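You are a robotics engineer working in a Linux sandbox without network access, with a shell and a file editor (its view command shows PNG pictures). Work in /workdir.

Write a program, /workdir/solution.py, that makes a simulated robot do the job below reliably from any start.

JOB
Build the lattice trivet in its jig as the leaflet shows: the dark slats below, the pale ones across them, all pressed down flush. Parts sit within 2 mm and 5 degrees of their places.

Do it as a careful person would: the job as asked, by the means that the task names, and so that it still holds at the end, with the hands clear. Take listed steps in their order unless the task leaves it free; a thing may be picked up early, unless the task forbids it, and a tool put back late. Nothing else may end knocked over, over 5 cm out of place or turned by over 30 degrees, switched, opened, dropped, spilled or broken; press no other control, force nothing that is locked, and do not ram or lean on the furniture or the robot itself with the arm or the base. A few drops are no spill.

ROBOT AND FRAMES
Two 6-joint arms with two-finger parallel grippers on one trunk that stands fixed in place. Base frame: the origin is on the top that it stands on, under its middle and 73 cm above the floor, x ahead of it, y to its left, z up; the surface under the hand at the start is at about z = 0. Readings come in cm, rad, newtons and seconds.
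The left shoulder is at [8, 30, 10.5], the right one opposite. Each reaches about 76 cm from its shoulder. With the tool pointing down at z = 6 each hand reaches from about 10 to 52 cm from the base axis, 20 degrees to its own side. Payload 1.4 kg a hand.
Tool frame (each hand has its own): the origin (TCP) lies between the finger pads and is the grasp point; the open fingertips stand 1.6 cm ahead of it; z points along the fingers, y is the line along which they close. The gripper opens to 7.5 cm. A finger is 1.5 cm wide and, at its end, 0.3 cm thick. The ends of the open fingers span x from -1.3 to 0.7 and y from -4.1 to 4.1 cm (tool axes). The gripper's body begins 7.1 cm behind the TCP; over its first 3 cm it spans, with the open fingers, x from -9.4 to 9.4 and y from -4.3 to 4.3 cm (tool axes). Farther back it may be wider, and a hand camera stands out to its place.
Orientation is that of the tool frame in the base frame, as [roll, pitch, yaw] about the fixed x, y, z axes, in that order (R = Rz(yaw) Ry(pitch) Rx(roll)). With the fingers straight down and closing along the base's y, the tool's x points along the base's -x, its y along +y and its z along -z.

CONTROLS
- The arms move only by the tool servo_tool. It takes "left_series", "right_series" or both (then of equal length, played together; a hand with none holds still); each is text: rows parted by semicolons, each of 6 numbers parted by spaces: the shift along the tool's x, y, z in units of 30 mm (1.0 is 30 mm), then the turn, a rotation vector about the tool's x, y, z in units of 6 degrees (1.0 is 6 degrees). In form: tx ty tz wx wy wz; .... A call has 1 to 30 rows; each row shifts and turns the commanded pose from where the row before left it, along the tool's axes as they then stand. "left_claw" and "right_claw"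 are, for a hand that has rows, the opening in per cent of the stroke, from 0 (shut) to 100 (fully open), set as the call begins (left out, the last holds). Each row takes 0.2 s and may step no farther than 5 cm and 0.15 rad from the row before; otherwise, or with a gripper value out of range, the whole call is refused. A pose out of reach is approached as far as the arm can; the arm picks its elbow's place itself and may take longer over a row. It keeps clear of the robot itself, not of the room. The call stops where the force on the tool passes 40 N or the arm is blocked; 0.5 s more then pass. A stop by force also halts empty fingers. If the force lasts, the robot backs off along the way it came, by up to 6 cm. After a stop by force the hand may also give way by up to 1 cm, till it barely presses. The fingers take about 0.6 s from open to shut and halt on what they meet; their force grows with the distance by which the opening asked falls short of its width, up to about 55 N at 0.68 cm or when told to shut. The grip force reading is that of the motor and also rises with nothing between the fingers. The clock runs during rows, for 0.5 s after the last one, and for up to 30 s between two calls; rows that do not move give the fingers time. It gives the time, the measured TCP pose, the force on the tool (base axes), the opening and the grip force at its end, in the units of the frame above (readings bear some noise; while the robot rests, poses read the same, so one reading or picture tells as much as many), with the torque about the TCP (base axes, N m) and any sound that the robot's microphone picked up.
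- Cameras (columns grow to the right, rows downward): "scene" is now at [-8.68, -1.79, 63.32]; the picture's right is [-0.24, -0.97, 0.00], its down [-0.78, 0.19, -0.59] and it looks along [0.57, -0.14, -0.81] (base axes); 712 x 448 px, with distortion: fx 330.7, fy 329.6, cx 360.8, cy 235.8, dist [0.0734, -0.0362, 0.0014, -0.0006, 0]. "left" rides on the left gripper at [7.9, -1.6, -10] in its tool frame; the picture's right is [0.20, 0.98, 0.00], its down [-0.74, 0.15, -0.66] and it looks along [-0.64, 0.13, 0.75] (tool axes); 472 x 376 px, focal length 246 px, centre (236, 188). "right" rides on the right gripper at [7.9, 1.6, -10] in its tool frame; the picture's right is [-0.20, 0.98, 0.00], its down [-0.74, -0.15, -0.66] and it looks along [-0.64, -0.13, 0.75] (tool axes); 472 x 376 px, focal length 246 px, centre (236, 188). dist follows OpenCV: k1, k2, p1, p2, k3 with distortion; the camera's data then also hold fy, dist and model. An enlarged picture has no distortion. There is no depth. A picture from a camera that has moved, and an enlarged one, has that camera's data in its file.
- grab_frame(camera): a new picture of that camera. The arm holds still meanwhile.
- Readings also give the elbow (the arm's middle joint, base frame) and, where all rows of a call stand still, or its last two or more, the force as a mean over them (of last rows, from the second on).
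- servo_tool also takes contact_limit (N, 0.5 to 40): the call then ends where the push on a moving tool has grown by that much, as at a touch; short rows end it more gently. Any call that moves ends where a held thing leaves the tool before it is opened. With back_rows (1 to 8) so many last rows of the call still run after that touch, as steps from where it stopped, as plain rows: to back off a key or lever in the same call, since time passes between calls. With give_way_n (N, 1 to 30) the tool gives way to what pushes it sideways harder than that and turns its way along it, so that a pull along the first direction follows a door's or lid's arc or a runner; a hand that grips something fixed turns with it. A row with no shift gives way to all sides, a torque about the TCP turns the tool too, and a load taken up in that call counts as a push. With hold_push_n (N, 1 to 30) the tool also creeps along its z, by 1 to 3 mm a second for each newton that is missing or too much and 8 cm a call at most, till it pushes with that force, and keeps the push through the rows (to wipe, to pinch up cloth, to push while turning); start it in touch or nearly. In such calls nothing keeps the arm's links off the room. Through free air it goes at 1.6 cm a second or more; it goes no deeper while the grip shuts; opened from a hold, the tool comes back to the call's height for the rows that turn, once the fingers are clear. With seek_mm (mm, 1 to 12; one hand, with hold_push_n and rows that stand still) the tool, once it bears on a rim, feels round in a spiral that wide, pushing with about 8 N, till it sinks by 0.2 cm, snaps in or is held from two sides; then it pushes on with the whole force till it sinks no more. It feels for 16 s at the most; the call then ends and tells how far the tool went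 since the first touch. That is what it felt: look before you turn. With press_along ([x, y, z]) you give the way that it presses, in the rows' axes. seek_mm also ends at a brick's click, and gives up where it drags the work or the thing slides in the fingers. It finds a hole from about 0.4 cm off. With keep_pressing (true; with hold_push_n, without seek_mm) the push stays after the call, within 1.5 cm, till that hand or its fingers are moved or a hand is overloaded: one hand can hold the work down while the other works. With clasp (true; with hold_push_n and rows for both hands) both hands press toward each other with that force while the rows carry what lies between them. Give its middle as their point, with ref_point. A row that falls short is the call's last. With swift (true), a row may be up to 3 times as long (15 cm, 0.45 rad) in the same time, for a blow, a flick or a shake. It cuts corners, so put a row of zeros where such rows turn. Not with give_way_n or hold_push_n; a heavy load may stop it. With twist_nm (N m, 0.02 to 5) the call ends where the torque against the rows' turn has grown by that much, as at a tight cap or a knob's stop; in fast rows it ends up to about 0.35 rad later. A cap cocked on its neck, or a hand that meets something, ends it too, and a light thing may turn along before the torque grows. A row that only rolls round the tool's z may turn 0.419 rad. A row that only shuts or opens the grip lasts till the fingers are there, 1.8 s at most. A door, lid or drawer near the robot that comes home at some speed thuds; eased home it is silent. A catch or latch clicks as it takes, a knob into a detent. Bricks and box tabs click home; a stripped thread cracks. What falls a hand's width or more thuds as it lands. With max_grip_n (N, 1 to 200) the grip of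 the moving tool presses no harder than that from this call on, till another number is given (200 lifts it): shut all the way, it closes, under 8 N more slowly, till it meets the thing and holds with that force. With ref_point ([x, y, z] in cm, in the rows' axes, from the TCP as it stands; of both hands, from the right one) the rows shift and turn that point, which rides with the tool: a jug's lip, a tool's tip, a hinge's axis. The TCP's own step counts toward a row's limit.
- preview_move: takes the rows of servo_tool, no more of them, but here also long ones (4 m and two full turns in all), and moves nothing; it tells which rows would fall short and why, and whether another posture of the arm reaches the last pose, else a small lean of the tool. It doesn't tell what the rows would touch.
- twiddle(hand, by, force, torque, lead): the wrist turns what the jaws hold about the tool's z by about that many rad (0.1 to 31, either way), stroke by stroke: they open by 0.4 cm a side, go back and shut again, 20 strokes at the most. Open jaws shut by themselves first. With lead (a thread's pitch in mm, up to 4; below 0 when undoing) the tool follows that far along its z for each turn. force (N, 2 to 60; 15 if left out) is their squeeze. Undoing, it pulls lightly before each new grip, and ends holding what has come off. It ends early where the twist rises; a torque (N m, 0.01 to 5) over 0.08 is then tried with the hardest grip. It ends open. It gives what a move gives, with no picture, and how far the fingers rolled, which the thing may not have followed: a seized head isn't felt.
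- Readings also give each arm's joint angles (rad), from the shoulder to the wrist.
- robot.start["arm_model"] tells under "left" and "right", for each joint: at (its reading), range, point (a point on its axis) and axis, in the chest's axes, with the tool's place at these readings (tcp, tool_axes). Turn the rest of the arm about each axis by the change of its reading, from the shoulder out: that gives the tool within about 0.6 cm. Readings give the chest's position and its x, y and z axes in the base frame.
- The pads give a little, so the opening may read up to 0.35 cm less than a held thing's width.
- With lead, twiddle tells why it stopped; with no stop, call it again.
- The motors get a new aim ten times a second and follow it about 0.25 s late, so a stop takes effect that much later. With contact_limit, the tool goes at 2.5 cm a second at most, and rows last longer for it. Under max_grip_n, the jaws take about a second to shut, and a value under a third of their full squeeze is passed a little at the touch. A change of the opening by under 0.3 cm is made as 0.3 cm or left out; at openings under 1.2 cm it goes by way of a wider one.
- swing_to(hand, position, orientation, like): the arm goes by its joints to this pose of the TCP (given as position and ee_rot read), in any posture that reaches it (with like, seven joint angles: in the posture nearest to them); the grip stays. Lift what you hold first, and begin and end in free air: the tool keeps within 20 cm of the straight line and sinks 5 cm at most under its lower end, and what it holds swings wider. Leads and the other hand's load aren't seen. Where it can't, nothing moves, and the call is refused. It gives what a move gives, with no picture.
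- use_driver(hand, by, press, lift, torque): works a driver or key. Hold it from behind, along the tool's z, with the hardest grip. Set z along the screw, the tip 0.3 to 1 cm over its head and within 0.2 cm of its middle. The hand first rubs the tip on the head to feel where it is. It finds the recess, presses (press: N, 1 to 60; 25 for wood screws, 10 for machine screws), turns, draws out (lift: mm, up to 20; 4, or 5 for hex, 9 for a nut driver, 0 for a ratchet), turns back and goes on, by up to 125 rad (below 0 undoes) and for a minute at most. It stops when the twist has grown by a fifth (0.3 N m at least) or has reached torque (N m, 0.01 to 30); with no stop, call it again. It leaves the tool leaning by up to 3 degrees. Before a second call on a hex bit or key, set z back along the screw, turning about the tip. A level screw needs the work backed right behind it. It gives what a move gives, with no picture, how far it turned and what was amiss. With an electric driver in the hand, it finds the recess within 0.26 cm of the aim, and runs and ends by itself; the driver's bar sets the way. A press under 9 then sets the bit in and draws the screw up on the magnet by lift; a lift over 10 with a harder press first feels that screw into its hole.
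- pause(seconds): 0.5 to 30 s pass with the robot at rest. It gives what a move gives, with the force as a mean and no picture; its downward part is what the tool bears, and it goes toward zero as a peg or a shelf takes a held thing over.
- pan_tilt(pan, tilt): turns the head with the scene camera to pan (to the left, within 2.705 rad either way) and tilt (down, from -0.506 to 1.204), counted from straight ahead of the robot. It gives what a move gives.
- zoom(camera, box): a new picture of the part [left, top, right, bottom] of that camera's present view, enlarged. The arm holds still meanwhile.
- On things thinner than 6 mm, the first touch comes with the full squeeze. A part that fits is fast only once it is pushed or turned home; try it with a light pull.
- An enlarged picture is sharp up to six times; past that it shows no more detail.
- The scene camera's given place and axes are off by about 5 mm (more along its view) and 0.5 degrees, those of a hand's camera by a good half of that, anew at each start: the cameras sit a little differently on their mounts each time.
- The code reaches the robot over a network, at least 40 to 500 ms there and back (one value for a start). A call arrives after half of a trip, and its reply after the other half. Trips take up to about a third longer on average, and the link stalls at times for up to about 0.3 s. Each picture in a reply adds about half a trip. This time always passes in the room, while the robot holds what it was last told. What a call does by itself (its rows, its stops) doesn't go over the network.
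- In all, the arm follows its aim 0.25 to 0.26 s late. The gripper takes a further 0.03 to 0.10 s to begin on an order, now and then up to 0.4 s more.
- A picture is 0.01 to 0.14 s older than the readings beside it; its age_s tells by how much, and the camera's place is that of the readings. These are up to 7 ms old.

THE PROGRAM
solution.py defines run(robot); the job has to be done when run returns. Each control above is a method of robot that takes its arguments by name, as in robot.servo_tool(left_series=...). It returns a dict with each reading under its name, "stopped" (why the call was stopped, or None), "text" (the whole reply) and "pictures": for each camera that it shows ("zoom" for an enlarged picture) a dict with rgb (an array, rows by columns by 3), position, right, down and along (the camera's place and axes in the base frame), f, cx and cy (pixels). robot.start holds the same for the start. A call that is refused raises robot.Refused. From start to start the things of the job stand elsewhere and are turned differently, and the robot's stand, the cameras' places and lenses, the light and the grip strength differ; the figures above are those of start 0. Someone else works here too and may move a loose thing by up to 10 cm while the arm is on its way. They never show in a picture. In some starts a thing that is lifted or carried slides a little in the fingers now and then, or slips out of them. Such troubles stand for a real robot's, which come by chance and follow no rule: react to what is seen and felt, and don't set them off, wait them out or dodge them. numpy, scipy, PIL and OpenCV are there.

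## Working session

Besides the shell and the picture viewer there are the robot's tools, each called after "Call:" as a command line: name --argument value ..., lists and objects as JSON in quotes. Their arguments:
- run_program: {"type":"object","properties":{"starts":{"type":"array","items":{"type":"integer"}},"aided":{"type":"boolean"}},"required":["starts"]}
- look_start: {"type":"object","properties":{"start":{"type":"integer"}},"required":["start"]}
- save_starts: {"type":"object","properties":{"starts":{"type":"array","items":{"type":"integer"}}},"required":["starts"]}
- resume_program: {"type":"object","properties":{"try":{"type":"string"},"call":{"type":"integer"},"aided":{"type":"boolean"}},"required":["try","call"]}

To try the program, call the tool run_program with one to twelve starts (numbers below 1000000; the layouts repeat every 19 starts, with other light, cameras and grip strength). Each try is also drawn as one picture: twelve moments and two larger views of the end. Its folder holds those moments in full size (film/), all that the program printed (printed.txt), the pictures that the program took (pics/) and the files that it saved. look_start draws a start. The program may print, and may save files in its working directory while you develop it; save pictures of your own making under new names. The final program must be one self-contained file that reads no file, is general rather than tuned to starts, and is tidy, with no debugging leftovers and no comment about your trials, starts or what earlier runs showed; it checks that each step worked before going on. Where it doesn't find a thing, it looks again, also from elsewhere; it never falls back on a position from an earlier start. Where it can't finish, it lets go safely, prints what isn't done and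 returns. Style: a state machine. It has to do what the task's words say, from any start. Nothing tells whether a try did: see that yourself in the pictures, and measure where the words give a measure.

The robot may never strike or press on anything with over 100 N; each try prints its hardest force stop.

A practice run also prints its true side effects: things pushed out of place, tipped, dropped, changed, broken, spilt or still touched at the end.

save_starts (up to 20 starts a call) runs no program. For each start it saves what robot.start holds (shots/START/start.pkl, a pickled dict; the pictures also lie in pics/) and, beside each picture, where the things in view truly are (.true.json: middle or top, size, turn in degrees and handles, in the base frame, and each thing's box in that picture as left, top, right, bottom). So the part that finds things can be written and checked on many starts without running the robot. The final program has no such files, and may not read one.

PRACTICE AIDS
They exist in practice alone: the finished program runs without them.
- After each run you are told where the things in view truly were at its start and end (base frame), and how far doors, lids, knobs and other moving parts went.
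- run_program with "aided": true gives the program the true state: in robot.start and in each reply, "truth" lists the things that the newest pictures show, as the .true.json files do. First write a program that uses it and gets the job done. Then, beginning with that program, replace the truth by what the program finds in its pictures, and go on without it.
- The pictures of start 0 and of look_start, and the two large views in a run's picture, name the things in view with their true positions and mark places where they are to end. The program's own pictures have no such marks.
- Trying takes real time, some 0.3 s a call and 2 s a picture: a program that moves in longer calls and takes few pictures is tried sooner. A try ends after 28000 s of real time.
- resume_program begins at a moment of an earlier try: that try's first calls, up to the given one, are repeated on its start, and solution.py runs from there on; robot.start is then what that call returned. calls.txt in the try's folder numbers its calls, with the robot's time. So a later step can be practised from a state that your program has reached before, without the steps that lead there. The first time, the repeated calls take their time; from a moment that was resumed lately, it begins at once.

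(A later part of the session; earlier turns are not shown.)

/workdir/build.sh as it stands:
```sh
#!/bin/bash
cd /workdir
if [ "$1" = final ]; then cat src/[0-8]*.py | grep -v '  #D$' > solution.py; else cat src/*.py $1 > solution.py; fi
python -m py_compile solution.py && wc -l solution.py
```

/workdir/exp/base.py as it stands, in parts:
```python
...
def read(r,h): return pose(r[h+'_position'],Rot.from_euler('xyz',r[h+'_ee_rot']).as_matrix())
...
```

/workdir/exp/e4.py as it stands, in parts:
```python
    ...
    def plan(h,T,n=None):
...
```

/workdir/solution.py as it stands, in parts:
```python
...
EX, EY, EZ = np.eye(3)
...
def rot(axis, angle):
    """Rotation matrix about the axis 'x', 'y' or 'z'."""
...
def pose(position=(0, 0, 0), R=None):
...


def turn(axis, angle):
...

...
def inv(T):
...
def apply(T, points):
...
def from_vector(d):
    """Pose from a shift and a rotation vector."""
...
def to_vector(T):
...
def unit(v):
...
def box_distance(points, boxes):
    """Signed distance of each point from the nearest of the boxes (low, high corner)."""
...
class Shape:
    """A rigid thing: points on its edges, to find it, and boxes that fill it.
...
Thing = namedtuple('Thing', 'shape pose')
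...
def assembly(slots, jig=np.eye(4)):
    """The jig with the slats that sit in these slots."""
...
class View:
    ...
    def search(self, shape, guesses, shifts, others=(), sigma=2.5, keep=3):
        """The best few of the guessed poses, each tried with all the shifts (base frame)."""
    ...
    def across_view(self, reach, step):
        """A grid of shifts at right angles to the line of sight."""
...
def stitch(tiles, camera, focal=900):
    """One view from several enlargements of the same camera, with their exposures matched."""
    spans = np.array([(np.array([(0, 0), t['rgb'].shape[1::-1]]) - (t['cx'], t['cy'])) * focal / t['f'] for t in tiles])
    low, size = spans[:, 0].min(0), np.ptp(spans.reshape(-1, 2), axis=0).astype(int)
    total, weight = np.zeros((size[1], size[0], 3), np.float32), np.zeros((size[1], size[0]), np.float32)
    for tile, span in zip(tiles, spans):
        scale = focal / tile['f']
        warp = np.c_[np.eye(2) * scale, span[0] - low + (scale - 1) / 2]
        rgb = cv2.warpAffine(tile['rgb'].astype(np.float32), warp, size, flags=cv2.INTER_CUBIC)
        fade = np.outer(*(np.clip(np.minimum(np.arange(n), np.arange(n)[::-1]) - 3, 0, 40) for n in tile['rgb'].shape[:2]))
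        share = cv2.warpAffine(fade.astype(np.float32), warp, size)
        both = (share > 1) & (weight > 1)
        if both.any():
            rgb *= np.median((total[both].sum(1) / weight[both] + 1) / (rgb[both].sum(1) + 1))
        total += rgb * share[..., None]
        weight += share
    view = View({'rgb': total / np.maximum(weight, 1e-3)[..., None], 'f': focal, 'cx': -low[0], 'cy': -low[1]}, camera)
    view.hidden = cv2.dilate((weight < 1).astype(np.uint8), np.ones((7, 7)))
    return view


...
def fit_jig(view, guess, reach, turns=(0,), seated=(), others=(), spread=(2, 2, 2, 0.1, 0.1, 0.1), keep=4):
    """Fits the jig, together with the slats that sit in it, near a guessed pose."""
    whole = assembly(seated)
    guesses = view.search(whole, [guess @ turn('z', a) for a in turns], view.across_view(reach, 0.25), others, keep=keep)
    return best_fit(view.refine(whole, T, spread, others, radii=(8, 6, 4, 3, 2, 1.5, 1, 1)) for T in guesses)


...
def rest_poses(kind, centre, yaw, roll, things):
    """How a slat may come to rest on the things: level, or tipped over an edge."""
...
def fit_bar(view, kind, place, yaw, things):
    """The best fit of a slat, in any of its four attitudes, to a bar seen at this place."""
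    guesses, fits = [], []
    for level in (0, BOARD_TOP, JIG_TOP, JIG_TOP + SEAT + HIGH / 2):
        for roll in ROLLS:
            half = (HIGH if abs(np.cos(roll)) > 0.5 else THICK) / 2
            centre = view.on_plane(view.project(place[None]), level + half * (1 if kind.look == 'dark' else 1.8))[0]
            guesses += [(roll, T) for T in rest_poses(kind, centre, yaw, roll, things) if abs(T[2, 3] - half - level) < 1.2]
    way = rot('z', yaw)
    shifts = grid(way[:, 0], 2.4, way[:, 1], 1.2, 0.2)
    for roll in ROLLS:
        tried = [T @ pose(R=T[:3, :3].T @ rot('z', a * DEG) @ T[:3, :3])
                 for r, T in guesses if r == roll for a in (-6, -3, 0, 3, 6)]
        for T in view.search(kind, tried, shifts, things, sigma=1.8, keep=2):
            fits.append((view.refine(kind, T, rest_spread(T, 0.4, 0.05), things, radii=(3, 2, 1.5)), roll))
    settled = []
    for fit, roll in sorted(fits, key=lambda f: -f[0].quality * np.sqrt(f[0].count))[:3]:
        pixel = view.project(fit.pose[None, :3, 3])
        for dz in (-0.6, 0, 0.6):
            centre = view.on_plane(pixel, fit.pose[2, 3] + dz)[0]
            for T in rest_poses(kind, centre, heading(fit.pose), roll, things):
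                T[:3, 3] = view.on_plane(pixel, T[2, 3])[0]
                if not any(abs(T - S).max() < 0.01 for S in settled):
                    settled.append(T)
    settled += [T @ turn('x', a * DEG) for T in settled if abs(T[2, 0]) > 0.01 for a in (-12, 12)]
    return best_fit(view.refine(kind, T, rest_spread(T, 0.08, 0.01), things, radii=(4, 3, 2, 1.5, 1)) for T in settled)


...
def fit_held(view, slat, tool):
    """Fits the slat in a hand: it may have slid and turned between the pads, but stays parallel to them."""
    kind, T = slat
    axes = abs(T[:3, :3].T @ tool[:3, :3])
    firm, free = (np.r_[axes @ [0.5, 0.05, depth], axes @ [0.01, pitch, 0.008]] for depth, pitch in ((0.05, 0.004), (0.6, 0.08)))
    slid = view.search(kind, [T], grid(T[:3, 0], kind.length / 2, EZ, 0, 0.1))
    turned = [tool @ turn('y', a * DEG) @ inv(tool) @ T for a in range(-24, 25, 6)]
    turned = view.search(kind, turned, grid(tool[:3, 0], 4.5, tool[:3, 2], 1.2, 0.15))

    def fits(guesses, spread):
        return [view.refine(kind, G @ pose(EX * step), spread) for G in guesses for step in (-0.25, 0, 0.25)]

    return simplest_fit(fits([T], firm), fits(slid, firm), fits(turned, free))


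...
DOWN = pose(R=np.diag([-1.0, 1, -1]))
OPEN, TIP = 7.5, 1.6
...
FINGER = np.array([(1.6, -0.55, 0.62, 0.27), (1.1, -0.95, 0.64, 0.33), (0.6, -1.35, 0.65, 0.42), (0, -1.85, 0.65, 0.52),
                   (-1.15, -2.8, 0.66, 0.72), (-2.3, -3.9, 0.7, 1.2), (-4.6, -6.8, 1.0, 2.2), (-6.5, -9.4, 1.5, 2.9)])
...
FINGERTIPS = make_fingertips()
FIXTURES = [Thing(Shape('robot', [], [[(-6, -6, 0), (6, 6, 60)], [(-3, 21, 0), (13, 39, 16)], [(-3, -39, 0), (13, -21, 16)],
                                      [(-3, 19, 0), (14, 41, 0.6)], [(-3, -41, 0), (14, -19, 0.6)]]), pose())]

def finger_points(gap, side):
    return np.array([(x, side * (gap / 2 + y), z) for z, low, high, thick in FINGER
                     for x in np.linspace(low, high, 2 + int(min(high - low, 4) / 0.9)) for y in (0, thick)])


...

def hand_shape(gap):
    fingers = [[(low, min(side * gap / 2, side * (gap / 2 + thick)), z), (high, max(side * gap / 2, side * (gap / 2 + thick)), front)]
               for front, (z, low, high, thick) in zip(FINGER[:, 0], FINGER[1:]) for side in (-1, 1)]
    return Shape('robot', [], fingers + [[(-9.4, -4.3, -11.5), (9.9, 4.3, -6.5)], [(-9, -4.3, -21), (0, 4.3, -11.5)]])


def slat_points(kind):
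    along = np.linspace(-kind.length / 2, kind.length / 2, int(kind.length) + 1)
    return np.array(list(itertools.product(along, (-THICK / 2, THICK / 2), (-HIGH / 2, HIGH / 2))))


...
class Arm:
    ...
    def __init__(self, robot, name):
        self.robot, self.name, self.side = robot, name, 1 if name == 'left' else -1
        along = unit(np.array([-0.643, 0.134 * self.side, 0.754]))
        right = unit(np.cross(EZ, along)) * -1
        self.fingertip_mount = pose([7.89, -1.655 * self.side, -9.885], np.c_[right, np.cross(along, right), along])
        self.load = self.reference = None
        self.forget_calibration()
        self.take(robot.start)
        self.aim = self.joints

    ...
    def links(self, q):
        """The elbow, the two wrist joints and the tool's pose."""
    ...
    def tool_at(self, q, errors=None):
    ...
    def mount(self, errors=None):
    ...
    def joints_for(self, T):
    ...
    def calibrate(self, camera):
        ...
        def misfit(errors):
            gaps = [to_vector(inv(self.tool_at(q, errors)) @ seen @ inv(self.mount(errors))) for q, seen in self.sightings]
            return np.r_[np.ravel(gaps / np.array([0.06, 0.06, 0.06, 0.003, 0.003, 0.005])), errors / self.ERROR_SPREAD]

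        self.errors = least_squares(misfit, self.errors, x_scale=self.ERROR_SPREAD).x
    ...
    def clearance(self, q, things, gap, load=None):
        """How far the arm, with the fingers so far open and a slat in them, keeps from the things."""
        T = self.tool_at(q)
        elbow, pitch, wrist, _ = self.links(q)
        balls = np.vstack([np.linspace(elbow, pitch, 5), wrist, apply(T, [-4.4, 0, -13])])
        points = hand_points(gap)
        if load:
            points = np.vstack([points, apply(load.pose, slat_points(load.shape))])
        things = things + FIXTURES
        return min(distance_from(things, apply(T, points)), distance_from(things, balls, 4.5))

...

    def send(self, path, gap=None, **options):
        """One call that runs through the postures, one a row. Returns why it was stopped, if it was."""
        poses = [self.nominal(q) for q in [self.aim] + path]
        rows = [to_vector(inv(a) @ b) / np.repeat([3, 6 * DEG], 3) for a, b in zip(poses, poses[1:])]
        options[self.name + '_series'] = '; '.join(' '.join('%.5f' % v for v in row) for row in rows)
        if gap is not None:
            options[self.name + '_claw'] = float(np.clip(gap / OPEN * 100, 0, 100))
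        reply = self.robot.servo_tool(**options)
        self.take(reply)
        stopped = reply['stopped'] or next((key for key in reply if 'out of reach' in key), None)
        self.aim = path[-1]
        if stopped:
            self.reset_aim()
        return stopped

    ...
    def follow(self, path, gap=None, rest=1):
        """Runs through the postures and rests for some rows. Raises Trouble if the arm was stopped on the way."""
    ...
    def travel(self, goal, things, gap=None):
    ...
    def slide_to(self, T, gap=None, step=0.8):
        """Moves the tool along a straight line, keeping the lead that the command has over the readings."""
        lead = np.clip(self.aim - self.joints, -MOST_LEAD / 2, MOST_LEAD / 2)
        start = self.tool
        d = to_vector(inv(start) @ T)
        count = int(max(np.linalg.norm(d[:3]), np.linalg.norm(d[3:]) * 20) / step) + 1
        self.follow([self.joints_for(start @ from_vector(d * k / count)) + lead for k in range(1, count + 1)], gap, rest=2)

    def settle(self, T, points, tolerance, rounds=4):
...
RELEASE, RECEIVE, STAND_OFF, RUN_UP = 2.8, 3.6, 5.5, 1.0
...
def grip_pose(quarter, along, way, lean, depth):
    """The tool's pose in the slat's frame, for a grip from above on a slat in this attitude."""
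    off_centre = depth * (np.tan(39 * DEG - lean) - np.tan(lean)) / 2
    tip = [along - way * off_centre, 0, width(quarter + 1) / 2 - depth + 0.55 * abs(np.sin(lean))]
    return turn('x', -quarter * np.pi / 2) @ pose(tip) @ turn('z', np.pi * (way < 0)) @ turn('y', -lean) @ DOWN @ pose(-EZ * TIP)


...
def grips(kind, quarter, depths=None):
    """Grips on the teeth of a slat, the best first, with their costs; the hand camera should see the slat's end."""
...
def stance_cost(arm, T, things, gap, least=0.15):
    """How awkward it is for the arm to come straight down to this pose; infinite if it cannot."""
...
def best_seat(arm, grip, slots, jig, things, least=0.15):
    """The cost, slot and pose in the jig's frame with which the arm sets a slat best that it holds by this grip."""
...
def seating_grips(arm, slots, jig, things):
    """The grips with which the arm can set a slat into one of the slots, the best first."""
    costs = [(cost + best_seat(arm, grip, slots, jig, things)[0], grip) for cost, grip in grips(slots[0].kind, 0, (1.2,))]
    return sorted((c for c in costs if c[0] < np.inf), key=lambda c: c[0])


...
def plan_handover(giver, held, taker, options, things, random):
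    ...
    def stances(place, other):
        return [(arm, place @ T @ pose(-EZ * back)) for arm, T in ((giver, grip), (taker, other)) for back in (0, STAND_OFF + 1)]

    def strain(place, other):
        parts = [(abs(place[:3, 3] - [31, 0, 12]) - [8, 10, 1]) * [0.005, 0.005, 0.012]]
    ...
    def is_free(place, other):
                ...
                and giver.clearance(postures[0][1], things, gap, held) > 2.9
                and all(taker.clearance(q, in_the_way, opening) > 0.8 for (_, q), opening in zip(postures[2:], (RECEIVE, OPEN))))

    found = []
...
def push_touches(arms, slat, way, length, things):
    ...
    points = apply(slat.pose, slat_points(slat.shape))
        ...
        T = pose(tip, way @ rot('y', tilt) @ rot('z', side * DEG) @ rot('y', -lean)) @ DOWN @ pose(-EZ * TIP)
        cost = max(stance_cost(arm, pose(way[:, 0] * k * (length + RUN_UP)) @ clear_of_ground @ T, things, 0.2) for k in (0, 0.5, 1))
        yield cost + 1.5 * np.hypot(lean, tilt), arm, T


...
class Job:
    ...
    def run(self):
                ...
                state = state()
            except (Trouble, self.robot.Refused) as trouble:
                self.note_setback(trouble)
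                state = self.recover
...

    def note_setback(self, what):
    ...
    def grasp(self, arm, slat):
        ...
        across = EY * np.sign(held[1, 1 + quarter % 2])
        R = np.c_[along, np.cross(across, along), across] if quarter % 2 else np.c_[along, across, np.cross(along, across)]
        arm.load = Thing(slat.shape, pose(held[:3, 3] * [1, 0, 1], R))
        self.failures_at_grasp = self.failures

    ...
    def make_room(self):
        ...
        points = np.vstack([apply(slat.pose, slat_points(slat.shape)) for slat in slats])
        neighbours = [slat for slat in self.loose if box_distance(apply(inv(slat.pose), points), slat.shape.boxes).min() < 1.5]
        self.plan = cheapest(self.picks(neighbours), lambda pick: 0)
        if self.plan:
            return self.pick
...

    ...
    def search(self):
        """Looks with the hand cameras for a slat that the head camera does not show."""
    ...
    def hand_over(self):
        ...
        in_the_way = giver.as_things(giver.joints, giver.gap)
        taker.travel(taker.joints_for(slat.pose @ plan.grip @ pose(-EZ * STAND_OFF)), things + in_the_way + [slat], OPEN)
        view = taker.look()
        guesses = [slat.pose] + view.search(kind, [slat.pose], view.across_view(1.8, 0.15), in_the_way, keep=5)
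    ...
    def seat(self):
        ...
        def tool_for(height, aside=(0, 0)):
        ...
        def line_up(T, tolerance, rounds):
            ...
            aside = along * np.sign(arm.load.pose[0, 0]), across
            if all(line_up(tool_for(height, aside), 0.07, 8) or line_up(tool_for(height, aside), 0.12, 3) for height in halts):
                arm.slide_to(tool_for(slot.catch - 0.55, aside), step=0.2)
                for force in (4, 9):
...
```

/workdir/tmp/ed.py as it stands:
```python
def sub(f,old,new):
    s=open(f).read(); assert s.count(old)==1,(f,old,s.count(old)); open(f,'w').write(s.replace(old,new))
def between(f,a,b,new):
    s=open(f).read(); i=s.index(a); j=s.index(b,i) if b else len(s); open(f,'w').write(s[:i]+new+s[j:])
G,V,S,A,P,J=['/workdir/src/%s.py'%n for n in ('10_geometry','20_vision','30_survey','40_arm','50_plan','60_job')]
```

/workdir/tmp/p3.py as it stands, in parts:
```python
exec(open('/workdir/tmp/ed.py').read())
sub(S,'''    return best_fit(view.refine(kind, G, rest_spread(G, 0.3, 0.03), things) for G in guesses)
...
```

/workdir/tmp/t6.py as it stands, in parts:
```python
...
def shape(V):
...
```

```bash
cd /workdir; cp -r src tmp/src_before_tidy; python - <<'E'
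exec(open('tmp/ed.py').read())
sub(S,"""        fade = np.outer(*(np.clip(np.minimum(np.arange(n), np.arange(n)[::-1]) - 3, 0, 40) for n in tile['rgb'].shape[:2]))
""","""        insets = (np.minimum(np.arange(n), np.arange(n)[::-1]) for n in tile['rgb'].shape[:2])
        fade = np.outer(*(np.clip(inset - 3, 0, 40) for inset in insets))
""")
sub(S,"""    whole = assembly(seated)
    guesses = view.search(whole, [guess @ turn('z', a) for a in turns], view.across_view(reach, 0.25), others, keep=keep)
""","""    whole, turned = assembly(seated), [guess @ turn('z', a) for a in turns]
    guesses = view.search(whole, turned, view.across_view(reach, 0.25), others, keep=keep)
""")
sub(S,"""            guesses += [(roll, T) for T in rest_poses(kind, centre, yaw, roll, things) if abs(T[2, 3] - half - level) < 1.2]
""","""            guesses += [(roll, T) for T in rest_poses(kind, centre, yaw, roll, things)
                        if abs(T[2, 3] - half - level) < 1.2]
""")
sub(S,"""    firm, free = (np.r_[axes @ [0.5, 0.05, depth], axes @ [0.01, pitch, 0.008]] for depth, pitch in ((0.05, 0.004), (0.6, 0.08)))
""","""    firm = np.r_[axes @ [0.5, 0.05, 0.05], axes @ [0.01, 0.004, 0.008]]
    free = np.r_[axes @ [0.5, 0.05, 0.6], axes @ [0.01, 0.08, 0.008]]
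""")
between(A,"FIXTURES = [","\n\ndef finger_points","""TRUNK = [[(-6, -6, 0), (6, 6, 60)], [(-3, 21, 0), (13, 39, 16)], [(-3, -39, 0), (13, -21, 16)],
         [(-3, 19, 0), (14, 41, 0.6)], [(-3, -41, 0), (14, -19, 0.6)]]
FIXTURES = [Thing(Shape('robot', [], TRUNK), pose())]
""")
between(A,"def hand_shape","\n\ndef slat_points","""def hand_shape(gap):
    boxes = [[(-9.4, -4.3, -11.5), (9.9, 4.3, -6.5)], [(-9, -4.3, -21), (0, 4.3, -11.5)]]
    for front, (back, low, high, thick) in zip(FINGER[:, 0], FINGER[1:]):
        boxes += [[(low, y, back), (high, y + thick, front)] for y in (-gap / 2 - thick, gap / 2)]
    return Shape('robot', [], boxes)
""")
sub(A,"right = unit(np.cross(EZ, along)) * -1","right = unit(np.cross(along, EZ))")
sub(A,"""            gaps = [to_vector(inv(self.tool_at(q, errors)) @ seen @ inv(self.mount(errors))) for q, seen in self.sightings]
""","""            gaps = [to_vector(inv(self.tool_at(q, errors)) @ seen @ inv(self.mount(errors)))
                    for q, seen in self.sightings]
""")
sub(A,"""        elbow, pitch, wrist, _ = self.links(q)
        balls = np.vstack([np.linspace(elbow, pitch, 5), wrist])
        return [Thing(hand_shape(gap), self.tool_at(q)), Thing(Shape('robot', [], [(b - 4, b + 4) for b in balls]), pose())]
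""","""        elbow, pitch, wrist, _ = self.links(q)
        forearm = Shape('robot', [], [(point - 4, point + 4) for point in [*np.linspace(elbow, pitch, 5), wrist]])
        return [Thing(hand_shape(gap), self.tool_at(q)), Thing(forearm, pose())]
""")
sub(A,"""        self.follow([self.joints_for(start @ from_vector(d * k / count)) + lead for k in range(1, count + 1)], gap, rest=2)
""","""        path = [self.joints_for(start @ from_vector(d * k / count)) + lead for k in range(1, count + 1)]
        self.follow(path, gap, rest=2)
""")
sub(A,"def send(self, path, gap=None, **options):","def send(self, path, gap=None):")
sub(A,"""        options[self.name + '_series'] = '; '.join(' '.join('%.5f' % v for v in row) for row in rows)
""","""        options = {self.name + '_series': '; '.join(' '.join('%.5f' % v for v in row) for row in rows)}
""")
sub(P,"""    return turn('x', -quarter * np.pi / 2) @ pose(tip) @ turn('z', np.pi * (way < 0)) @ turn('y', -lean) @ DOWN @ pose(-EZ * TIP)
""","""    at_tip = pose(tip, rot('z', np.pi * (way < 0)) @ rot('y', -lean)) @ DOWN
    return turn('x', -quarter * np.pi / 2) @ at_tip @ pose(-EZ * TIP)
""")
sub(P,"""    costs = [(cost + best_seat(arm, grip, slots, jig, things)[0], grip) for cost, grip in grips(slots[0].kind, 0, (1.2,))]
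""","""    costs = [(cost + best_seat(arm, grip, slots, jig, things)[0], grip)
             for cost, grip in grips(slots[0].kind, 0, (1.2,))]
""")
sub(P,"""        return [(arm, place @ T @ pose(-EZ * back)) for arm, T in ((giver, grip), (taker, other)) for back in (0, STAND_OFF + 1)]
""","""        return [(arm, place @ T @ pose(-EZ * back))
                for arm, T in ((giver, grip), (taker, other)) for back in (0, STAND_OFF + 1)]
""")
sub(P,"""                and all(taker.clearance(q, in_the_way, opening) > 0.8 for (_, q), opening in zip(postures[2:], (RECEIVE, OPEN))))
""","""                and taker.clearance(postures[2][1], in_the_way, RECEIVE) > 0.8
                and taker.clearance(postures[3][1], in_the_way, OPEN) > 0.8)
""")
sub(P,"""        cost = max(stance_cost(arm, pose(way[:, 0] * k * (length + RUN_UP)) @ clear_of_ground @ T, things, 0.2) for k in (0, 0.5, 1))
""","""        cost = max(stance_cost(arm, pose(way[:, 0] * k * (length + RUN_UP)) @ clear_of_ground @ T, things, 0.2)
                   for k in (0, 0.5, 1))
""")
sub(J,"""        R = np.c_[along, np.cross(across, along), across] if quarter % 2 else np.c_[along, across, np.cross(along, across)]
""","""        third = np.cross(along, across)
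        R = np.c_[along, -third, across] if quarter % 2 else np.c_[along, across, third]
""")
sub(J,"""        neighbours = [slat for slat in self.loose if box_distance(apply(inv(slat.pose), points), slat.shape.boxes).min() < 1.5]
""","""        neighbours = [slat for slat in self.loose
                      if box_distance(apply(inv(slat.pose), points), slat.shape.boxes).min() < 1.5]
""")
sub(J,"""        taker.travel(taker.joints_for(slat.pose @ plan.grip @ pose(-EZ * STAND_OFF)), things + in_the_way + [slat], OPEN)
""","""        lookout = taker.joints_for(slat.pose @ plan.grip @ pose(-EZ * STAND_OFF))
        taker.travel(lookout, things + in_the_way + [slat], OPEN)
""")
sub(J,"""            if all(line_up(tool_for(height, aside), 0.07, 8) or line_up(tool_for(height, aside), 0.12, 3) for height in halts):
""","""            stations = [tool_for(height, aside) for height in halts]
            if all(line_up(T, 0.07, 8) or line_up(T, 0.12, 3) for T in stations):
""")
sub(J,"""            except (Trouble, self.robot.Refused) as trouble:
                self.note_setback(trouble)""","""            except (Trouble, self.robot.Refused, ValueError) as trouble:
                self.note_setback(trouble)""")
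E
./build.sh final; awk 'length>120{print FILENAME":"FNR": "length": "$0}' solution.py
python - <<'E'
import glob,numpy as np
def load(d):
    g={}
    for f in sorted(glob.glob(d+'/[0-8]*.py')): exec(open(f).read(),g)
    return g
a,b=load('/workdir/tmp/src_before_tidy'),load('/workdir/src')
for gap in (0,2.7,7.5):
    k=lambda B:sorted(map(tuple,B.reshape(-1,6).round(6)))
    assert k(a['hand_shape'](gap).boxes)==k(b['hand_shape'](gap).boxes)
for args in [(q,1.3,w,l,1.0) for q in range(4) for w in (1,-1) for l in (-.2,.3)]: assert np.allclose(a['grip_pose'](*args),b['grip_pose'](*args))
print('same')
E
./build.sh
```

```text
1736 solution.py
same
1790 solution.py
```

Call:
run_program --starts '[72,64,57,58,59,60,61,62]' --aided true

```text
start 72: the program ran to its end; ended at 2138 s after 1544 calls; force stops 0; side effects: none; picture: runs/022_start72/film.png
truly, at the start (base frame, cm): trivet jig middle [37.6, 10.8, 2.0], turned -5.0 degrees; long walnut slat middle [36.4, 50.8, 1.9], turned 146.0 degrees; long walnut slat middle [30.7, 26.4, 2.0], turned 9.0 degrees; short walnut slat middle [28.8, 36.6, 2.0], turned 176.0 degrees; short walnut slat middle [43.7, 34.0, 2.0], turned -8.0 degrees; long maple slat middle [39.0, -9.9, 1.8], turned -150.0 degrees; long maple slat middle [34.5, -23.5, 2.0], turned 1.0 degrees; long maple slat middle [33.7, -28.3, 2.0], turned 0.0 degrees; short maple slat middle [32.9, -18.7, 2.0], turned -1.0 degrees; short maple slat middle [38.1, -36.6, 1.9], turned 82.0 degrees; dark slat board middle [35.1, 37.5, 0.5], turned -88.0 degrees; pale slat board middle [34.5, -23.5, 0.5], turned -90.0 degrees; trivet leaflet middle [62.7, 8.1, 13.3], turned -90.0 degrees; orange featherboard middle [33.4,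 66.0, 0.7], turned 1.0 degrees
truly, at the end (base frame, cm): trivet jig middle [37.6, 10.8, 2.0], turned -5.0 degrees; long walnut slat middle [37.4, 8.8, 4.5], turned 175.0 degrees; long walnut slat middle [37.7, 12.8, 4.5], turned -5.0 degrees; short walnut slat middle [38.1, 16.8, 4.5], turned 175.0 degrees; short walnut slat middle [37.0, 4.8, 4.5], turned -5.0 degrees; long maple slat middle [37.5, 10.8, 4.5], turned 85.0 degrees; long maple slat middle [41.5, 10.4, 4.5], turned 85.0 degrees; long maple slat middle [33.6, 11.1, 4.5], turned 85.0 degrees; short maple slat middle [29.6, 11.4, 4.5], turned 85.0 degrees; short maple slat middle [27.1, -25.5, 2.0], turned -160.0 degrees; orange featherboard middle [33.4, 66.0, 0.7], turned 1.0 degrees; new featherboard middle [33.4, 75.5, 0.7], turned -4.0 degrees; dark slat board middle [35.1, 37.5, 0.5], turned -88.0 degrees
Setback: the long pale slat is not where it was.
Setback: the long pale slat does not sit flush.
Not done, still to be set: short pale slat

start 64: the program ran to its end; ended at 796 s after 421 calls; force stops 0; side effects: none; picture: runs/022_start64/film.png
truly, at the start (base frame, cm): trivet jig middle [33.5, 11.6, 2.0], turned 23.0 degrees; long walnut slat middle [32.1, 54.0, 2.0], turned 57.0 degrees; long walnut slat middle [38.5, 33.8, 2.0], turned 0.0 degrees; short walnut slat middle [32.5, 38.5, 2.0], turned 1.0 degrees; short walnut slat middle [46.5, 53.2, 2.0], turned -14.0 degrees; long maple slat middle [36.6, -7.6, 2.0], turned 175.0 degrees; long maple slat middle [39.5, -18.5, 2.0], turned 1.0 degrees; long maple slat middle [38.7, -23.3, 2.0], turned 0.0 degrees; short maple slat middle [37.9, -13.7, 2.0], turned -1.0 degrees; short maple slat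 middle [31.6, -31.8, 1.1], turned 0.0 degrees; pale slat board middle [39.5, -18.5, 0.5], turned -90.0 degrees; dark slat board middle [39.5, 42.5, 0.5], turned -90.0 degrees; trivet leaflet middle [67.5, 12.7, 13.3], turned -92.0 degrees; orange featherboard middle [38.4, 71.0, 0.7], turned 1.0 degrees
truly, at the end (base frame, cm): trivet jig middle [33.5, 11.6, 2.0], turned 23.0 degrees; long walnut slat middle [34.2, 9.8, 4.5], turned 23.0 degrees; long walnut slat middle [32.7, 13.4, 4.5], turned 23.0 degrees; short walnut slat middle [31.1, 17.1, 4.5], turned 23.0 degrees; short walnut slat middle [35.8, 6.1, 4.5], turned 23.0 degrees; long maple slat middle [33.4, 11.6, 4.5], turned 113.0 degrees; long maple slat middle [37.1, 13.2, 4.5], turned 113.0 degrees; long maple slat middle [29.7, 10.0, 4.5], turned 113.0 degrees; short maple slat middle [40.8, 14.8, 4.5], turned 113.0 degrees; short maple slat middle [26.1, 8.5, 4.5], turned 113.0 degrees; orange featherboard middle [38.4, 71.0, 0.7], turned 1.0 degrees; new featherboard middle [38.4, 80.5, 0.7], turned -4.0 degrees; dark slat board middle [39.5, 42.5, 0.5], turned -90.0 degrees
Setback: the long pale slat does not sit flush.
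Setback: a short dark slat does not sit in its place.
Setback: the fingers did not close on the short dark slat as they should.
The trivet is built.

start 57: the program ran to its end; ended at 687 s after 381 calls; force stops 0; side effects: none; picture: runs/022_start57/film.png
truly, at the start (base frame, cm): trivet jig middle [42.2, -8.3, 2.0], turned 83.0 degrees; long walnut slat middle [36.0, 27.0, 2.0], turned -9.0 degrees; long walnut slat middle [37.2, 13.4, 2.0], turned 168.0 degrees; short walnut slat middle [38.5, 21.3, 2.0], turned -23.0 degrees; short walnut slat middle [44.1, 33.9, 2.0], turned 144.0 degrees; long maple slat middle [33.2, -22.8, 1.1], turned 173.0 degrees; long maple slat middle [40.1, -38.6, 2.0], turned 1.0 degrees; long maple slat middle [47.1, -44.2, 2.0], turned 0.0 degrees; short maple slat middle [38.5, -33.8, 2.0], turned -1.0 degrees; short maple slat middle [42.0, -52.2, 1.8], turned -152.0 degrees; dark slat board middle [37.6, 23.8, 0.5], turned -97.0 degrees; pale slat board middle [40.1, -38.6, 0.5], turned -90.0 degrees; orange featherboard middle [38.4, 51.0, 0.7], turned 1.0 degrees; new featherboard middle [38.4, 60.5, 0.7], turned -4.0 degrees; trivet leaflet middle [67.3, -7.4, 13.3], turned -90.0 degrees
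truly, at the end (base frame, cm): trivet jig middle [42.2, -8.3, 2.0], turned 83.0 degrees; long walnut slat middle [44.1, -8.6, 4.5], turned 83.0 degrees; long walnut slat middle [40.2, -8.1, 4.5], turned 83.0 degrees; short walnut slat middle [36.2, -7.5, 4.5], turned -97.0 degrees; short walnut slat middle [48.1, -9.1, 4.5], turned 83.0 degrees; long maple slat middle [42.7, -4.4, 4.5], turned -7.0 degrees; long maple slat middle [42.2, -8.3, 4.5], turned -7.0 degrees; long maple slat middle [41.7, -12.3, 4.5], turned -7.0 degrees; short maple slat middle [41.1, -16.3, 4.5], turned -7.0 degrees; short maple slat middle [43.2, -0.4, 4.5], turned 173.0 degrees; black star knob middle [28.5, 70.5, 1.4], turned 90.0 degrees; new featherboard middle [38.4, 60.5, 0.7], turned -4.0 degrees; orange featherboard middle [38.4, 51.0, 0.7], turned 1.0 degrees
Setback: the long dark slat does not sit flush.
The trivet is built.

start 58: the program ran to its end; ended at 280 s after 128 calls; force stops 0; side effects: none; picture: runs/022_start58/film.png
truly, at the start (base frame, cm): trivet jig middle [35.0, 2.0, 2.0], turned -90.0 degrees; long walnut slat middle [44.1, 34.5, 2.0], turned -85.0 degrees; long walnut slat middle [26.9, 17.0, 0.6], turned 1.0 degrees; short walnut slat middle [31.3, 29.7, 2.0], turned -11.0 degrees; short walnut slat middle [26.9, 41.4, 2.0], turned 131.0 degrees; long maple slat middle [39.1, -15.7, 2.0], turned -164.0 degrees; long maple slat middle [33.0, -26.6, 2.0], turned -2.0 degrees; long maple slat middle [31.9, -31.3, 2.0], turned -3.0 degrees; short maple slat middle [31.6, -21.7, 2.0], turned -4.0 degrees; short maple slat middle [30.4, -40.2, 0.6], turned 176.0 degrees; dark slat board middle [33.2, 33.2, 0.5], turned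 -80.0 degrees; pale slat board middle [33.0, -26.6, 0.5], turned -93.0 degrees; orange featherboard middle [33.4, 61.0, 0.7], turned 1.0 degrees; trivet leaflet middle [62.5, 2.0, 13.3], turned -90.0 degrees; new featherboard middle [33.4, 70.5, 0.7], turned -4.0 degrees
truly, at the end (base frame, cm): trivet jig middle [35.0, 2.0, 2.0], turned -90.0 degrees; long walnut slat middle [33.0, 2.0, 4.5], turned 90.0 degrees; long walnut slat middle [26.9, 17.0, 0.6], turned 1.0 degrees; short walnut slat middle [31.3, 29.7, 2.0], turned -11.0 degrees; short walnut slat middle [26.9, 41.4, 2.0], turned 131.0 degrees; long maple slat middle [39.1, -15.7, 2.0], turned -164.0 degrees; long maple slat middle [33.0, -26.6, 2.0], turned -2.0 degrees; long maple slat middle [31.9, -31.3, 2.0], turned -3.0 degrees; short maple slat middle [31.6, -21.7, 2.0], turned -4.0 degrees; short maple slat middle [30.4, -40.2, 0.6], turned 176.0 degrees; orange featherboard middle [33.4, 61.0, 0.7], turned 1.0 degrees; dark slat board middle [33.2, 33.2, 0.5], turned -80.0 degrees
Setback: no hand can get at the long dark slat.
Setback: no hand can get at the long dark slat.
Setback: no hand can get at the long dark slat.
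Setback: no hand can get at the long dark slat.
Setback: no hand can get at the long dark slat.
Setback: no hand can get at the long dark slat.
Setback: no hand can get at the long dark slat.
Not done, still to be set: long dark slat, short dark slat, short dark slat, long pale slat, long pale slat, long pale slat, short pale slat, short pale slat

start 59: the program ran to its end; ended at 675 s after 365 calls; force stops 0; side effects: none; picture: runs/022_start59/film.png
truly, at the start (base frame, cm): trivet jig middle [35.5, 11.3, 2.0], turned -76.0 degrees; long walnut slat middle [40.6, 46.8, 2.0], turned 11.0 degrees; long walnut slat middle [37.2, 33.7, 2.0], turned -7.0 degrees; short walnut slat middle [39.2, 37.0, 2.0], turned 166.0 degrees; short walnut slat middle [36.2, 56.9, 0.6], turned -6.0 degrees; long maple slat middle [40.3, -9.5, 2.0], turned 0.0 degrees; long maple slat middle [39.1, -19.1, 2.0], turned -1.0 degrees; long maple slat middle [38.2, -23.9, 2.0], turned -2.0 degrees; short maple slat middle [37.7, -14.2, 2.0], turned -3.0 degrees; short maple slat middle [36.7, -32.1, 1.9], turned -140.0 degrees; pale slat board middle [39.1, -19.1, 0.5], turned -92.0 degrees; dark slat board middle [39.2, 42.2, 0.5], turned -97.0 degrees; trivet leaflet middle [67.5, 12.0, 13.3], turned -90.0 degrees; orange featherboard middle [38.4, 71.0, 0.7], turned 1.0 degrees
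truly, at the end (base frame, cm): trivet jig middle [35.5, 11.3, 2.0], turned -76.0 degrees; long walnut slat middle [37.4, 11.8, 4.5], turned -76.0 degrees; long walnut slat middle [33.5, 10.8, 4.5], turned -76.0 degrees; short walnut slat middle [29.6, 9.9, 4.5], turned 104.0 degrees; short walnut slat middle [41.3, 12.7, 4.5], turned -76.0 degrees; long maple slat middle [34.5, 15.2, 4.5], turned 14.0 degrees; long maple slat middle [36.4, 7.4, 4.5], turned 14.0 degrees; long maple slat middle [35.5, 11.3, 4.5], turned 14.0 degrees; short maple slat middle [37.4, 3.5, 4.5], turned 14.0 degrees; short maple slat middle [33.5, 19.1, 4.5], turned 14.0 degrees; orange featherboard middle [38.4, 71.0, 0.7], turned 1.0 degrees; new featherboard middle [38.4, 80.5, 0.7], turned -4.0 degrees; dark slat board middle [39.2, 42.2, 0.5], turned -97.0 degrees
The trivet is built.

start 60: the program ran to its end; ended at 491 s after 290 calls; force stops 0; side effects: none; picture: runs/022_start60/film.png
truly, at the start (base frame, cm): trivet jig middle [34.5, -7.1, 2.0], turned 92.0 degrees; long walnut slat middle [32.9, 24.9, 2.0], turned 1.0 degrees; long walnut slat middle [32.3, 19.6, 2.0], turned -169.0 degrees; short walnut slat middle [45.0, 33.1, 2.0], turned -88.0 degrees; short walnut slat middle [33.9, 30.5, 2.0], turned -16.0 degrees; long maple slat middle [40.7, -26.6, 2.0], turned 1.0 degrees; long maple slat middle [39.7, -36.2, 2.0], turned 0.0 degrees; long maple slat middle [33.8, -41.1, 2.0], turned 0.0 degrees; short maple slat middle [38.2, -31.4, 2.0], turned -2.0 degrees; short maple slat middle [40.5, -49.0, 2.0], turned -85.0 degrees; pale slat board middle [39.7, -36.2, 0.5], turned -91.0 degrees; dark slat board middle [35.1, 22.0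, 0.5], turned -87.0 degrees; orange featherboard middle [38.4, 51.0, 0.7], turned 1.0 degrees; new featherboard middle [38.4, 60.5, 0.7], turned -4.0 degrees; trivet leaflet middle [66.7, -6.0, 13.3], turned -90.0 degrees
truly, at the end (base frame, cm): trivet jig middle [34.5, -7.1, 2.0], turned 92.0 degrees; long walnut slat middle [32.5, -7.2, 4.5], turned -88.0 degrees; long walnut slat middle [36.5, -7.1, 4.5], turned 92.0 degrees; short walnut slat middle [40.5, -6.9, 4.5], turned 92.0 degrees; short walnut slat middle [28.5, -7.4, 4.5], turned -88.0 degrees; long maple slat middle [34.3, -3.2, 4.5], turned 2.0 degrees; long maple slat middle [34.6, -11.2, 4.5], turned 2.0 degrees; long maple slat middle [34.4, -7.2, 4.5], turned 2.0 degrees; short maple slat middle [34.8, -15.2, 4.5], turned 2.0 degrees; short maple slat middle [34.1, 0.8, 4.5], turned 2.0 degrees; black star knob middle [28.5, 70.5, 1.4], turned 90.0 degrees; new featherboard middle [38.4, 60.5, 0.7], turned -4.0 degrees; orange featherboard middle [38.4, 51.0, 0.7], turned 1.0 degrees; pale slat board middle [39.7, -36.2, 0.5], turned -91.0 degrees
The trivet is built.

start 61: the program ran to its end; ended at 524 s after 340 calls; force stops 0; side effects: none; picture: runs/022_start61/film.png
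truly, at the start (base frame, cm): trivet jig middle [38.0, 4.1, 2.0], turned -90.0 degrees; long walnut slat middle [36.7, 36.3, 2.0], turned -2.0 degrees; long walnut slat middle [47.1, 26.7, 2.0], turned -4.0 degrees; short walnut slat middle [32.3, 26.8, 2.0], turned -104.0 degrees; short walnut slat middle [47.7, 30.6, 2.0], turned 2.0 degrees; long maple slat middle [38.3, -16.8, 2.0], turned 6.0 degrees; long maple slat middle [38.1, -27.7, 2.0], turned -1.0 degrees; long maple slat middle [37.2, -32.4, 2.0], turned -2.0 degrees; short maple slat middle [38.0, -23.1, 2.0], turned -3.0 degrees; short maple slat middle [32.9, -39.2, 2.0], turned -151.0 degrees; dark slat board middle [38.6, 33.3, 0.5], turned -90.0 degrees; pale slat board middle [38.1, -27.7, 0.5], turned -92.0 degrees; orange featherboard middle [38.4, 61.0, 0.7], turned 1.0 degrees; trivet leaflet middle [66.0, 1.2, 13.3], turned -92.0 degrees; new featherboard middle [38.4, 70.5, 0.7], turned -4.0 degrees
truly, at the end (base frame, cm): trivet jig middle [38.0, 4.1, 2.0], turned -90.0 degrees; long walnut slat middle [36.0, 4.1, 4.5], turned -90.0 degrees; long walnut slat middle [40.0, 4.0, 4.5], turned -90.0 degrees; short walnut slat middle [32.0, 4.1, 4.5], turned -90.0 degrees; short walnut slat middle [44.0, 4.0, 4.5], turned -90.0 degrees; long maple slat middle [38.0, 0.1, 4.5], turned 0.0 degrees; long maple slat middle [38.0, 8.0, 4.5], turned 0.0 degrees; long maple slat middle [38.0, 4.0, 4.5], turned 0.0 degrees; short maple slat middle [38.0, 12.0, 4.5], turned 0.0 degrees; short maple slat middle [37.9, -4.0, 4.5], turned 180.0 degrees; orange featherboard middle [38.4, 61.0, 0.7], turned 1.0 degrees; new featherboard middle [38.4, 70.5, 0.7], turned -4.0 degrees
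Setback: the right arm was stopped (stopped in row 11 (right hand): the held thing left the tool; the commanded pose is now the measured one).
The trivet is built.

start 62: the program ran to its end; ended at 532 s after 344 calls; force stops 0; side effects: none; picture: runs/022_start62/film.png
truly, at the start (base frame, cm): trivet jig middle [40.0, -3.0, 2.0], turned -90.0 degrees; long walnut slat middle [35.8, 29.5, 2.0], turned 179.0 degrees; long walnut slat middle [36.0, 16.8, 2.0], turned -162.0 degrees; short walnut slat middle [49.2, 30.0, 2.0], turned 97.0 degrees; short walnut slat middle [39.1, 34.2, 2.0], turned 170.0 degrees; long maple slat middle [41.3, -22.7, 2.0], turned 1.0 degrees; long maple slat middle [40.4, -32.3, 2.0], turned 0.0 degrees; long maple slat middle [39.5, -37.1, 2.0], turned -1.0 degrees; short maple slat middle [36.1, -27.6, 2.0], turned -168.0 degrees; short maple slat middle [42.9, -44.0, 2.0], turned -165.0 degrees; dark slat board middle [38.7, 28.8, 0.5], turned -88.0 degrees; pale slat board middle [40.4, -32.3, 0.5], turned -91.0 degrees; orange featherboard middle [38.4, 56.0, 0.7], turned 1.0 degrees; new featherboard middle [38.4, 65.5, 0.7], turned -4.0 degrees; trivet leaflet middle [68.2, -3.6, 13.3], turned -90.0 degrees
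truly, at the end (base frame, cm): trivet jig middle [40.0, -3.0, 2.0], turned -90.0 degrees; long walnut slat middle [38.0, -3.0, 4.5], turned 90.0 degrees; long walnut slat middle [42.0, -3.0, 4.5], turned 90.0 degrees; short walnut slat middle [46.0, -3.0, 4.5], turned 90.0 degrees; short walnut slat middle [34.0, -3.0, 4.5], turned 90.0 degrees; long maple slat middle [40.0, 1.0, 4.5], turned 0.0 degrees; long maple slat middle [40.0, -3.0, 4.5], turned 0.0 degrees; long maple slat middle [40.0, -7.0, 4.5], turned 0.0 degrees; short maple slat middle [40.0, -11.0, 4.5], turned 180.0 degrees; short maple slat middle [40.0, 5.0, 4.5], turned 180.0 degrees; orange featherboard middle [38.4, 56.0, 0.7], turned 1.0 degrees; new featherboard middle [38.4, 65.5, 0.7], turned -4.0 degrees
Setback: the short dark slat is not where it was.
The trivet is built.
```

```bash
cd /workdir; grep -n "plan \|lay at\|TROUBLE" runs/022_start72/debug.txt | cut -c1-170 | sed -n 1,40p; echo; grep -v "inspect\|calib q" runs/022_start58/debug.txt | cut -c1-420 | sed -n 1,60p
```

```text
25:45 plan left long dark slat att 0 cost 1.0 grip [-2.49  0.    1.53] [ 0.05  0.   -1.  ] 2.7
51:67 plan left long dark slat att 0 cost 1.5 grip [2.49 0.   1.54] [ 0.09 -0.   -1.  ] 2.7
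77:93 plan left short dark slat att 0 cost 1.0 grip [ 2.49 -0.    1.53] [-0.05  0.   -1.  ] 2.7
103:119 plan left short dark slat att 0 cost 1.4 grip [ 2.49 -0.    1.53] [-0.05  0.   -1.  ] 2.7
139:153 plan left long pale slat att 0 cost 2.4 grip [-4.5   0.    1.57] [ 0.17  0.   -0.98] 2.7
165:186 plan right long pale slat att 0 cost 1.5 grip [-4.5   0.    1.57] [ 0.17  0.   -0.98] 2.7
169:192 TROUBLE the long pale slat is not where it was
179:204 plan right long pale slat att 0 cost 1.9 grip [-4.5   0.    1.57] [ 0.17  0.   -0.98] 2.7
205:238 plan right long pale slat att 0 cost 3.4 grip [-4.54  0.    1.59] [ 0.41  0.   -0.91] 2.7
230:264 TROUBLE the long pale slat does not sit flush
232:264 plan left long pale slat att 0 cost 2.7 grip [-4.5   0.    1.57] [ 0.17  0.   -0.98] 2.7
258:300 plan right short pale slat att 0 cost 1.2 grip [-0.5   0.    1.57] [ 0.17  0.   -0.98] 2.7
284:335 plan right short pale slat att 0 cost 1.1 grip [ 0.49 -0.    1.53] [-0.05  0.   -1.  ] 2.7
293:344 lay at [ 27. -24.   2.] -160.00000000000003
296:349 plan right short pale slat att 0 cost 0.7 grip [ 0.49 -0.    1.53] [-0.05  0.   -1.  ] 2.7
305:358 lay at [ 27. -21.   2.] -160.00000000000003
308:363 plan right short pale slat att 0 cost 0.8 grip [ 0.49 -0.    1.53] [-0.05  0.   -1.  ] 2.7
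317:372 lay at [ 27. -24.   2.] -160.00000000000003
320:377 plan right short pale slat att 0 cost 0.7 grip [ 0.49 -0.    1.53] [-0.05  0.   -1.  ] 2.7
329:385 lay at [ 27. -24.   2.] -160.00000000000003
332:390 plan right short pale slat att 0 cost 0.7 grip [ 0.49 -0.    1.53] [-0.05  0.   -1.  ] 2.7
341:399 lay at [ 27. -24.   2.] -160.00000000000003
344:404 plan right short pale slat att 0 cost 0.7 grip [ 0.49 -0.    1.53] [-0.05  0.   -1.  ] 2.7
353:413 lay at [ 27. -24.   2.] -160.00000000000003
356:418 plan right short pale slat att 0 cost 0.7 grip [ 0.49 -0.    1.53] [-0.05  0.   -1.  ] 2.7
365:427 lay at [ 27. -24.   2.] -160.00000000000003
368:432 plan right short pale slat att 0 cost 0.7 grip [ 0.49 -0.    1.53] [-0.05  0.   -1.  ] 2.7
377:441 lay at [ 27. -24.   2.] -160.00000000000003
380:446 plan right short pale slat att 0 cost 0.7 grip [ 0.49 -0.    1.53] [-0.05  0.   -1.  ] 2.7
389:454 lay at [ 27. -21.   2.] -160.00000000000003
392:459 plan right short pale slat att 0 cost 0.8 grip [ 0.49 -0.    1.53] [-0.05  0.   -1.  ] 2.7
401:468 lay at [ 27. -21.   2.] -160.00000000000003
404:473 plan right short pale slat att 0 cost 0.8 grip [ 0.49 -0.    1.53] [-0.05  0.   -1.  ] 2.7
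413:482 lay at [ 27. -24.   2.] -160.00000000000003
416:487 plan right short pale slat att 0 cost 0.7 grip [ 0.49 -0.    1.53] [-0.05  0.   -1.  ] 2.7
425:495 lay at [ 27. -24.   2.] -160.00000000000003
428:500 plan right short pale slat att 0 cost 0.7 grip [ 0.49 -0.    1.53] [-0.05  0.   -1.  ] 2.7
437:508 lay at [ 27. -21.   2.] -160.00000000000003
440:513 plan right short pale slat att 0 cost 0.8 grip [ 0.49 -0.    1.53] [-0.05  0.   -1.  ] 2.7
449:522 lay at [ 27. -21.   2.] -160.00000000000003

0 > unfold t 0 cpu 0
2 > survey t 5 cpu 0
10 survey jig q 0.73 False
10 survey 3 0 [('long dark slat', ([44.21, 34.6 ,  2.02]), 0), ('long pale slat', ([ 39.1 , -15.58,   2.02]), 0), ('short dark slat', ([27.  , 41.61,  1.98]), 0), ('short dark slat', ([31.41, 29.86,  2.  ]), 0), ('long pale slat', ([ 32.99, -26.44,   2.  ]), 0), ('long pale slat', ([ 31.92, -31.19,   2.  ]), 0), ('long dark slat', ([27.  , 17.15,  0.6 ]), 1), ('short pale slat', ([ 31.66, -21.57,   2.  ]), 0), ('shor
10 > calibrate t 29 cpu 8
34 > survey t 79 cpu 13
44 survey jig q 0.74 [-0. -0. -0. -0. -0.  0.]
44 survey 3 0 [('long dark slat', ([44.21, 34.59,  2.02]), 0), ('long pale slat', ([ 39.1 , -15.58,   2.01]), 0), ('short dark slat', ([31.41, 29.86,  2.  ]), 0), ('short dark slat', ([27.  , 41.61,  1.98]), 0), ('long pale slat', ([ 32.99, -26.45,   2.  ]), 0), ('long pale slat', ([ 31.92, -31.19,   2.  ]), 0), ('long dark slat', ([27.  , 17.15,  0.6 ]), 1), ('short pale slat', ([ 31.66, -21.57,   2.  ]), 0), ('shor
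44 > calibrate t 105 cpu 21
44 > choose t 105 cpu 21
44 plan left long dark slat att 0 cost 1.5 grip [-2.49  0.    1.53] [ 0.05  0.   -1.  ] 2.7
44 > pick t 107 cpu 22
46 lying q 0.65/152 [-0.03  0.14  0.02  0.7  -0.67 -0.03]
49 lying q 0.60/113 [-0.01 -0.02  0.    0.96  0.06  0.01]
50 at grasp [0.03 0.02 0.11] [-0.02 -0.03 -0.11  0.39 -0.25  0.06]
51 gap 1.1 held [-2.38  0.05  1.77]
53 held q 0.66/53 [ 0.1  -0.03 -0.01 -0.08 -0.    0.27]
53 > deliver t 123 cpu 23
53 > seat t 123 cpu 23
56 held q 0.71/54 [-0.07 -0.01  0.    0.06 -0.01  0.01]
56 jig q 0.75/353 [-0.03  0.09 -0.01 -0.    0.23 -0.17]
56    ERR [-0.31 -0.07  4.45 -0.31  0.09  4.16] lead [ 0.15 -0.28 -0.06 -0.4  -0.03 -0.11] F [ 1.3 -2.4  0.6]
59 held q 0.64/54 [-0.    0.    0.01  0.1  -0.01  0.04]
59 jig q 0.72/309 [-0.11  0.14 -0.01  0.08  0.22 -0.26]
59    ERR [-0.09 -0.08  0.56 -0.09 -0.09  0.57] lead [ 0.15 -0.21 -0.16 -0.09  0.12  0.25] F [ 3.4 -2.9  0.1]
60    settled [-0.04 -0.02  0.81 -0.04 -0.05  0.87]
61    plunged [-0.04  0.    0.37 -0.04  0.01  0.43] [-1.1  1.5  0.3]
62    pressed [-0.01 -0.05  0.29 -0.01 -0.04  0.36] [ 1.2 -0.2  2.9]
63    pressed [-0.02 -0.11  0.1  -0.02 -0.1   0.16] [0.7 0.1 6.6]
64 held q 0.63/53 [-0.03 -0.01  0.    0.11 -0.01  0.02]
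64 jig q 0.73/306 [-0.13  0.22 -0.11  0.19  0.16 -0.31]
64    ERR [-0.06 -0.04  0.19 -0.06 -0.02  0.27] lead [ 0.02  2.07  1.37 -0.89 -0.91  0.02] F [0.7 0.1 6.6]
67 > verify t 147 cpu 24
69 jig q 0.76/387 [ 0.03  0.08 -0.03  0.09  0.17 -0.21]
69 verify 1 q 0.68 [-0.    0.03  0.01 -0.    0.02 -0.11]
69 > choose t 149 cpu 24
69 > make_room t 150 cpu 25
69 TROUBLE no hand can get at the long dark slat
69 > recover t 155 cpu 30
72 > survey t 159 cpu 30
82 survey jig q 0.74 [-0.   -0.01 -0.01 -0.01 -0.02  0.01]
82 survey 3 1 [('long pale slat', ([ 39.1 , -15.59,   2.01]), 0), ('short dark slat', ([31.4 , 29.87,  2.  ]), 0), ('short dark slat', ([27.  , 41.61,  1.98]), 0), ('long pale slat', ([ 32.99, -26.46,   2.  ]), 0), ('long pale slat', ([ 31.92, -31.2 ,   2.  ]), 0), ('long dark slat', ([26.99, 17.15,  0.6 ]), 1), ('short pale slat', ([ 31.66, -21.57,   2.  ]), 0), ('short pale slat', ([ 30.43, -40.04,   0.6 ]), 3)]
82 > calibrate t 176 cpu 38
82 > choose t 176 cpu 38
82 > make_room t 177 cpu 39
82 TROUBLE no hand can get at the long dark slat
82 > recover t 182 cpu 44
83 > survey t 189 cpu 44
91 survey jig q 0.74 [-0.   -0.01 -0.01 -0.01 -0.02  0.01]
91 survey 3 1 [('long pale slat', ([ 39.1 , -15.59,   2.01]), 0), ('short dark slat', ([31.4 , 29.87,  2.  ]), 0), ('short dark slat', ([27.  , 41.61,  1.98]), 0), ('long pale slat', ([ 32.99, -26.46,   2.  ]), 0), ('long pale slat', ([ 31.92, -31.2 ,   2.  ]), 0), ('long dark slat', ([26.99, 17.15,  0.6 ]), 1), ('short pale slat', ([ 31.66, -21.58,   2.  ]), 0), ('short pale slat', ([ 30.43, -40.04,   0.6 ]), 3)]
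91 > calibrate t 204 cpu 52
91 > choose t 204 cpu 52
91 > make_room t 205 cpu 53
91 TROUBLE no hand can get at the long dark slat
91 > recover t 211 cpu 58
92 > survey t 217 cpu 58
100 survey jig q 0.74 [ 0.01 -0.02 -0.04  0.03 -0.03 -0.01]
100 survey 3 1 [('short dark slat', ([31.4 , 29.86,  2.01]), 0), ('short dark slat', ([26.99, 41.61,  1.98]), 0), ('long pale slat', ([ 39.12, -15.59,   2.01]), 0), ('long dark slat', ([27.  , 17.15,  0.6 ]), 1), ('long pale slat', ([ 32.99, -26.46,   2.  ]), 0), ('long pale slat', ([ 31.93, -31.2 ,   2.  ]), 0), ('short pale slat', ([ 31.65, -21.58,   2.  ]), 0), ('short pale slat', ([ 30.44, -40.03,   0.6 ]), 3)]
100 > calibrate t 239 cpu 68
100 > choose t 239 cpu 68
```

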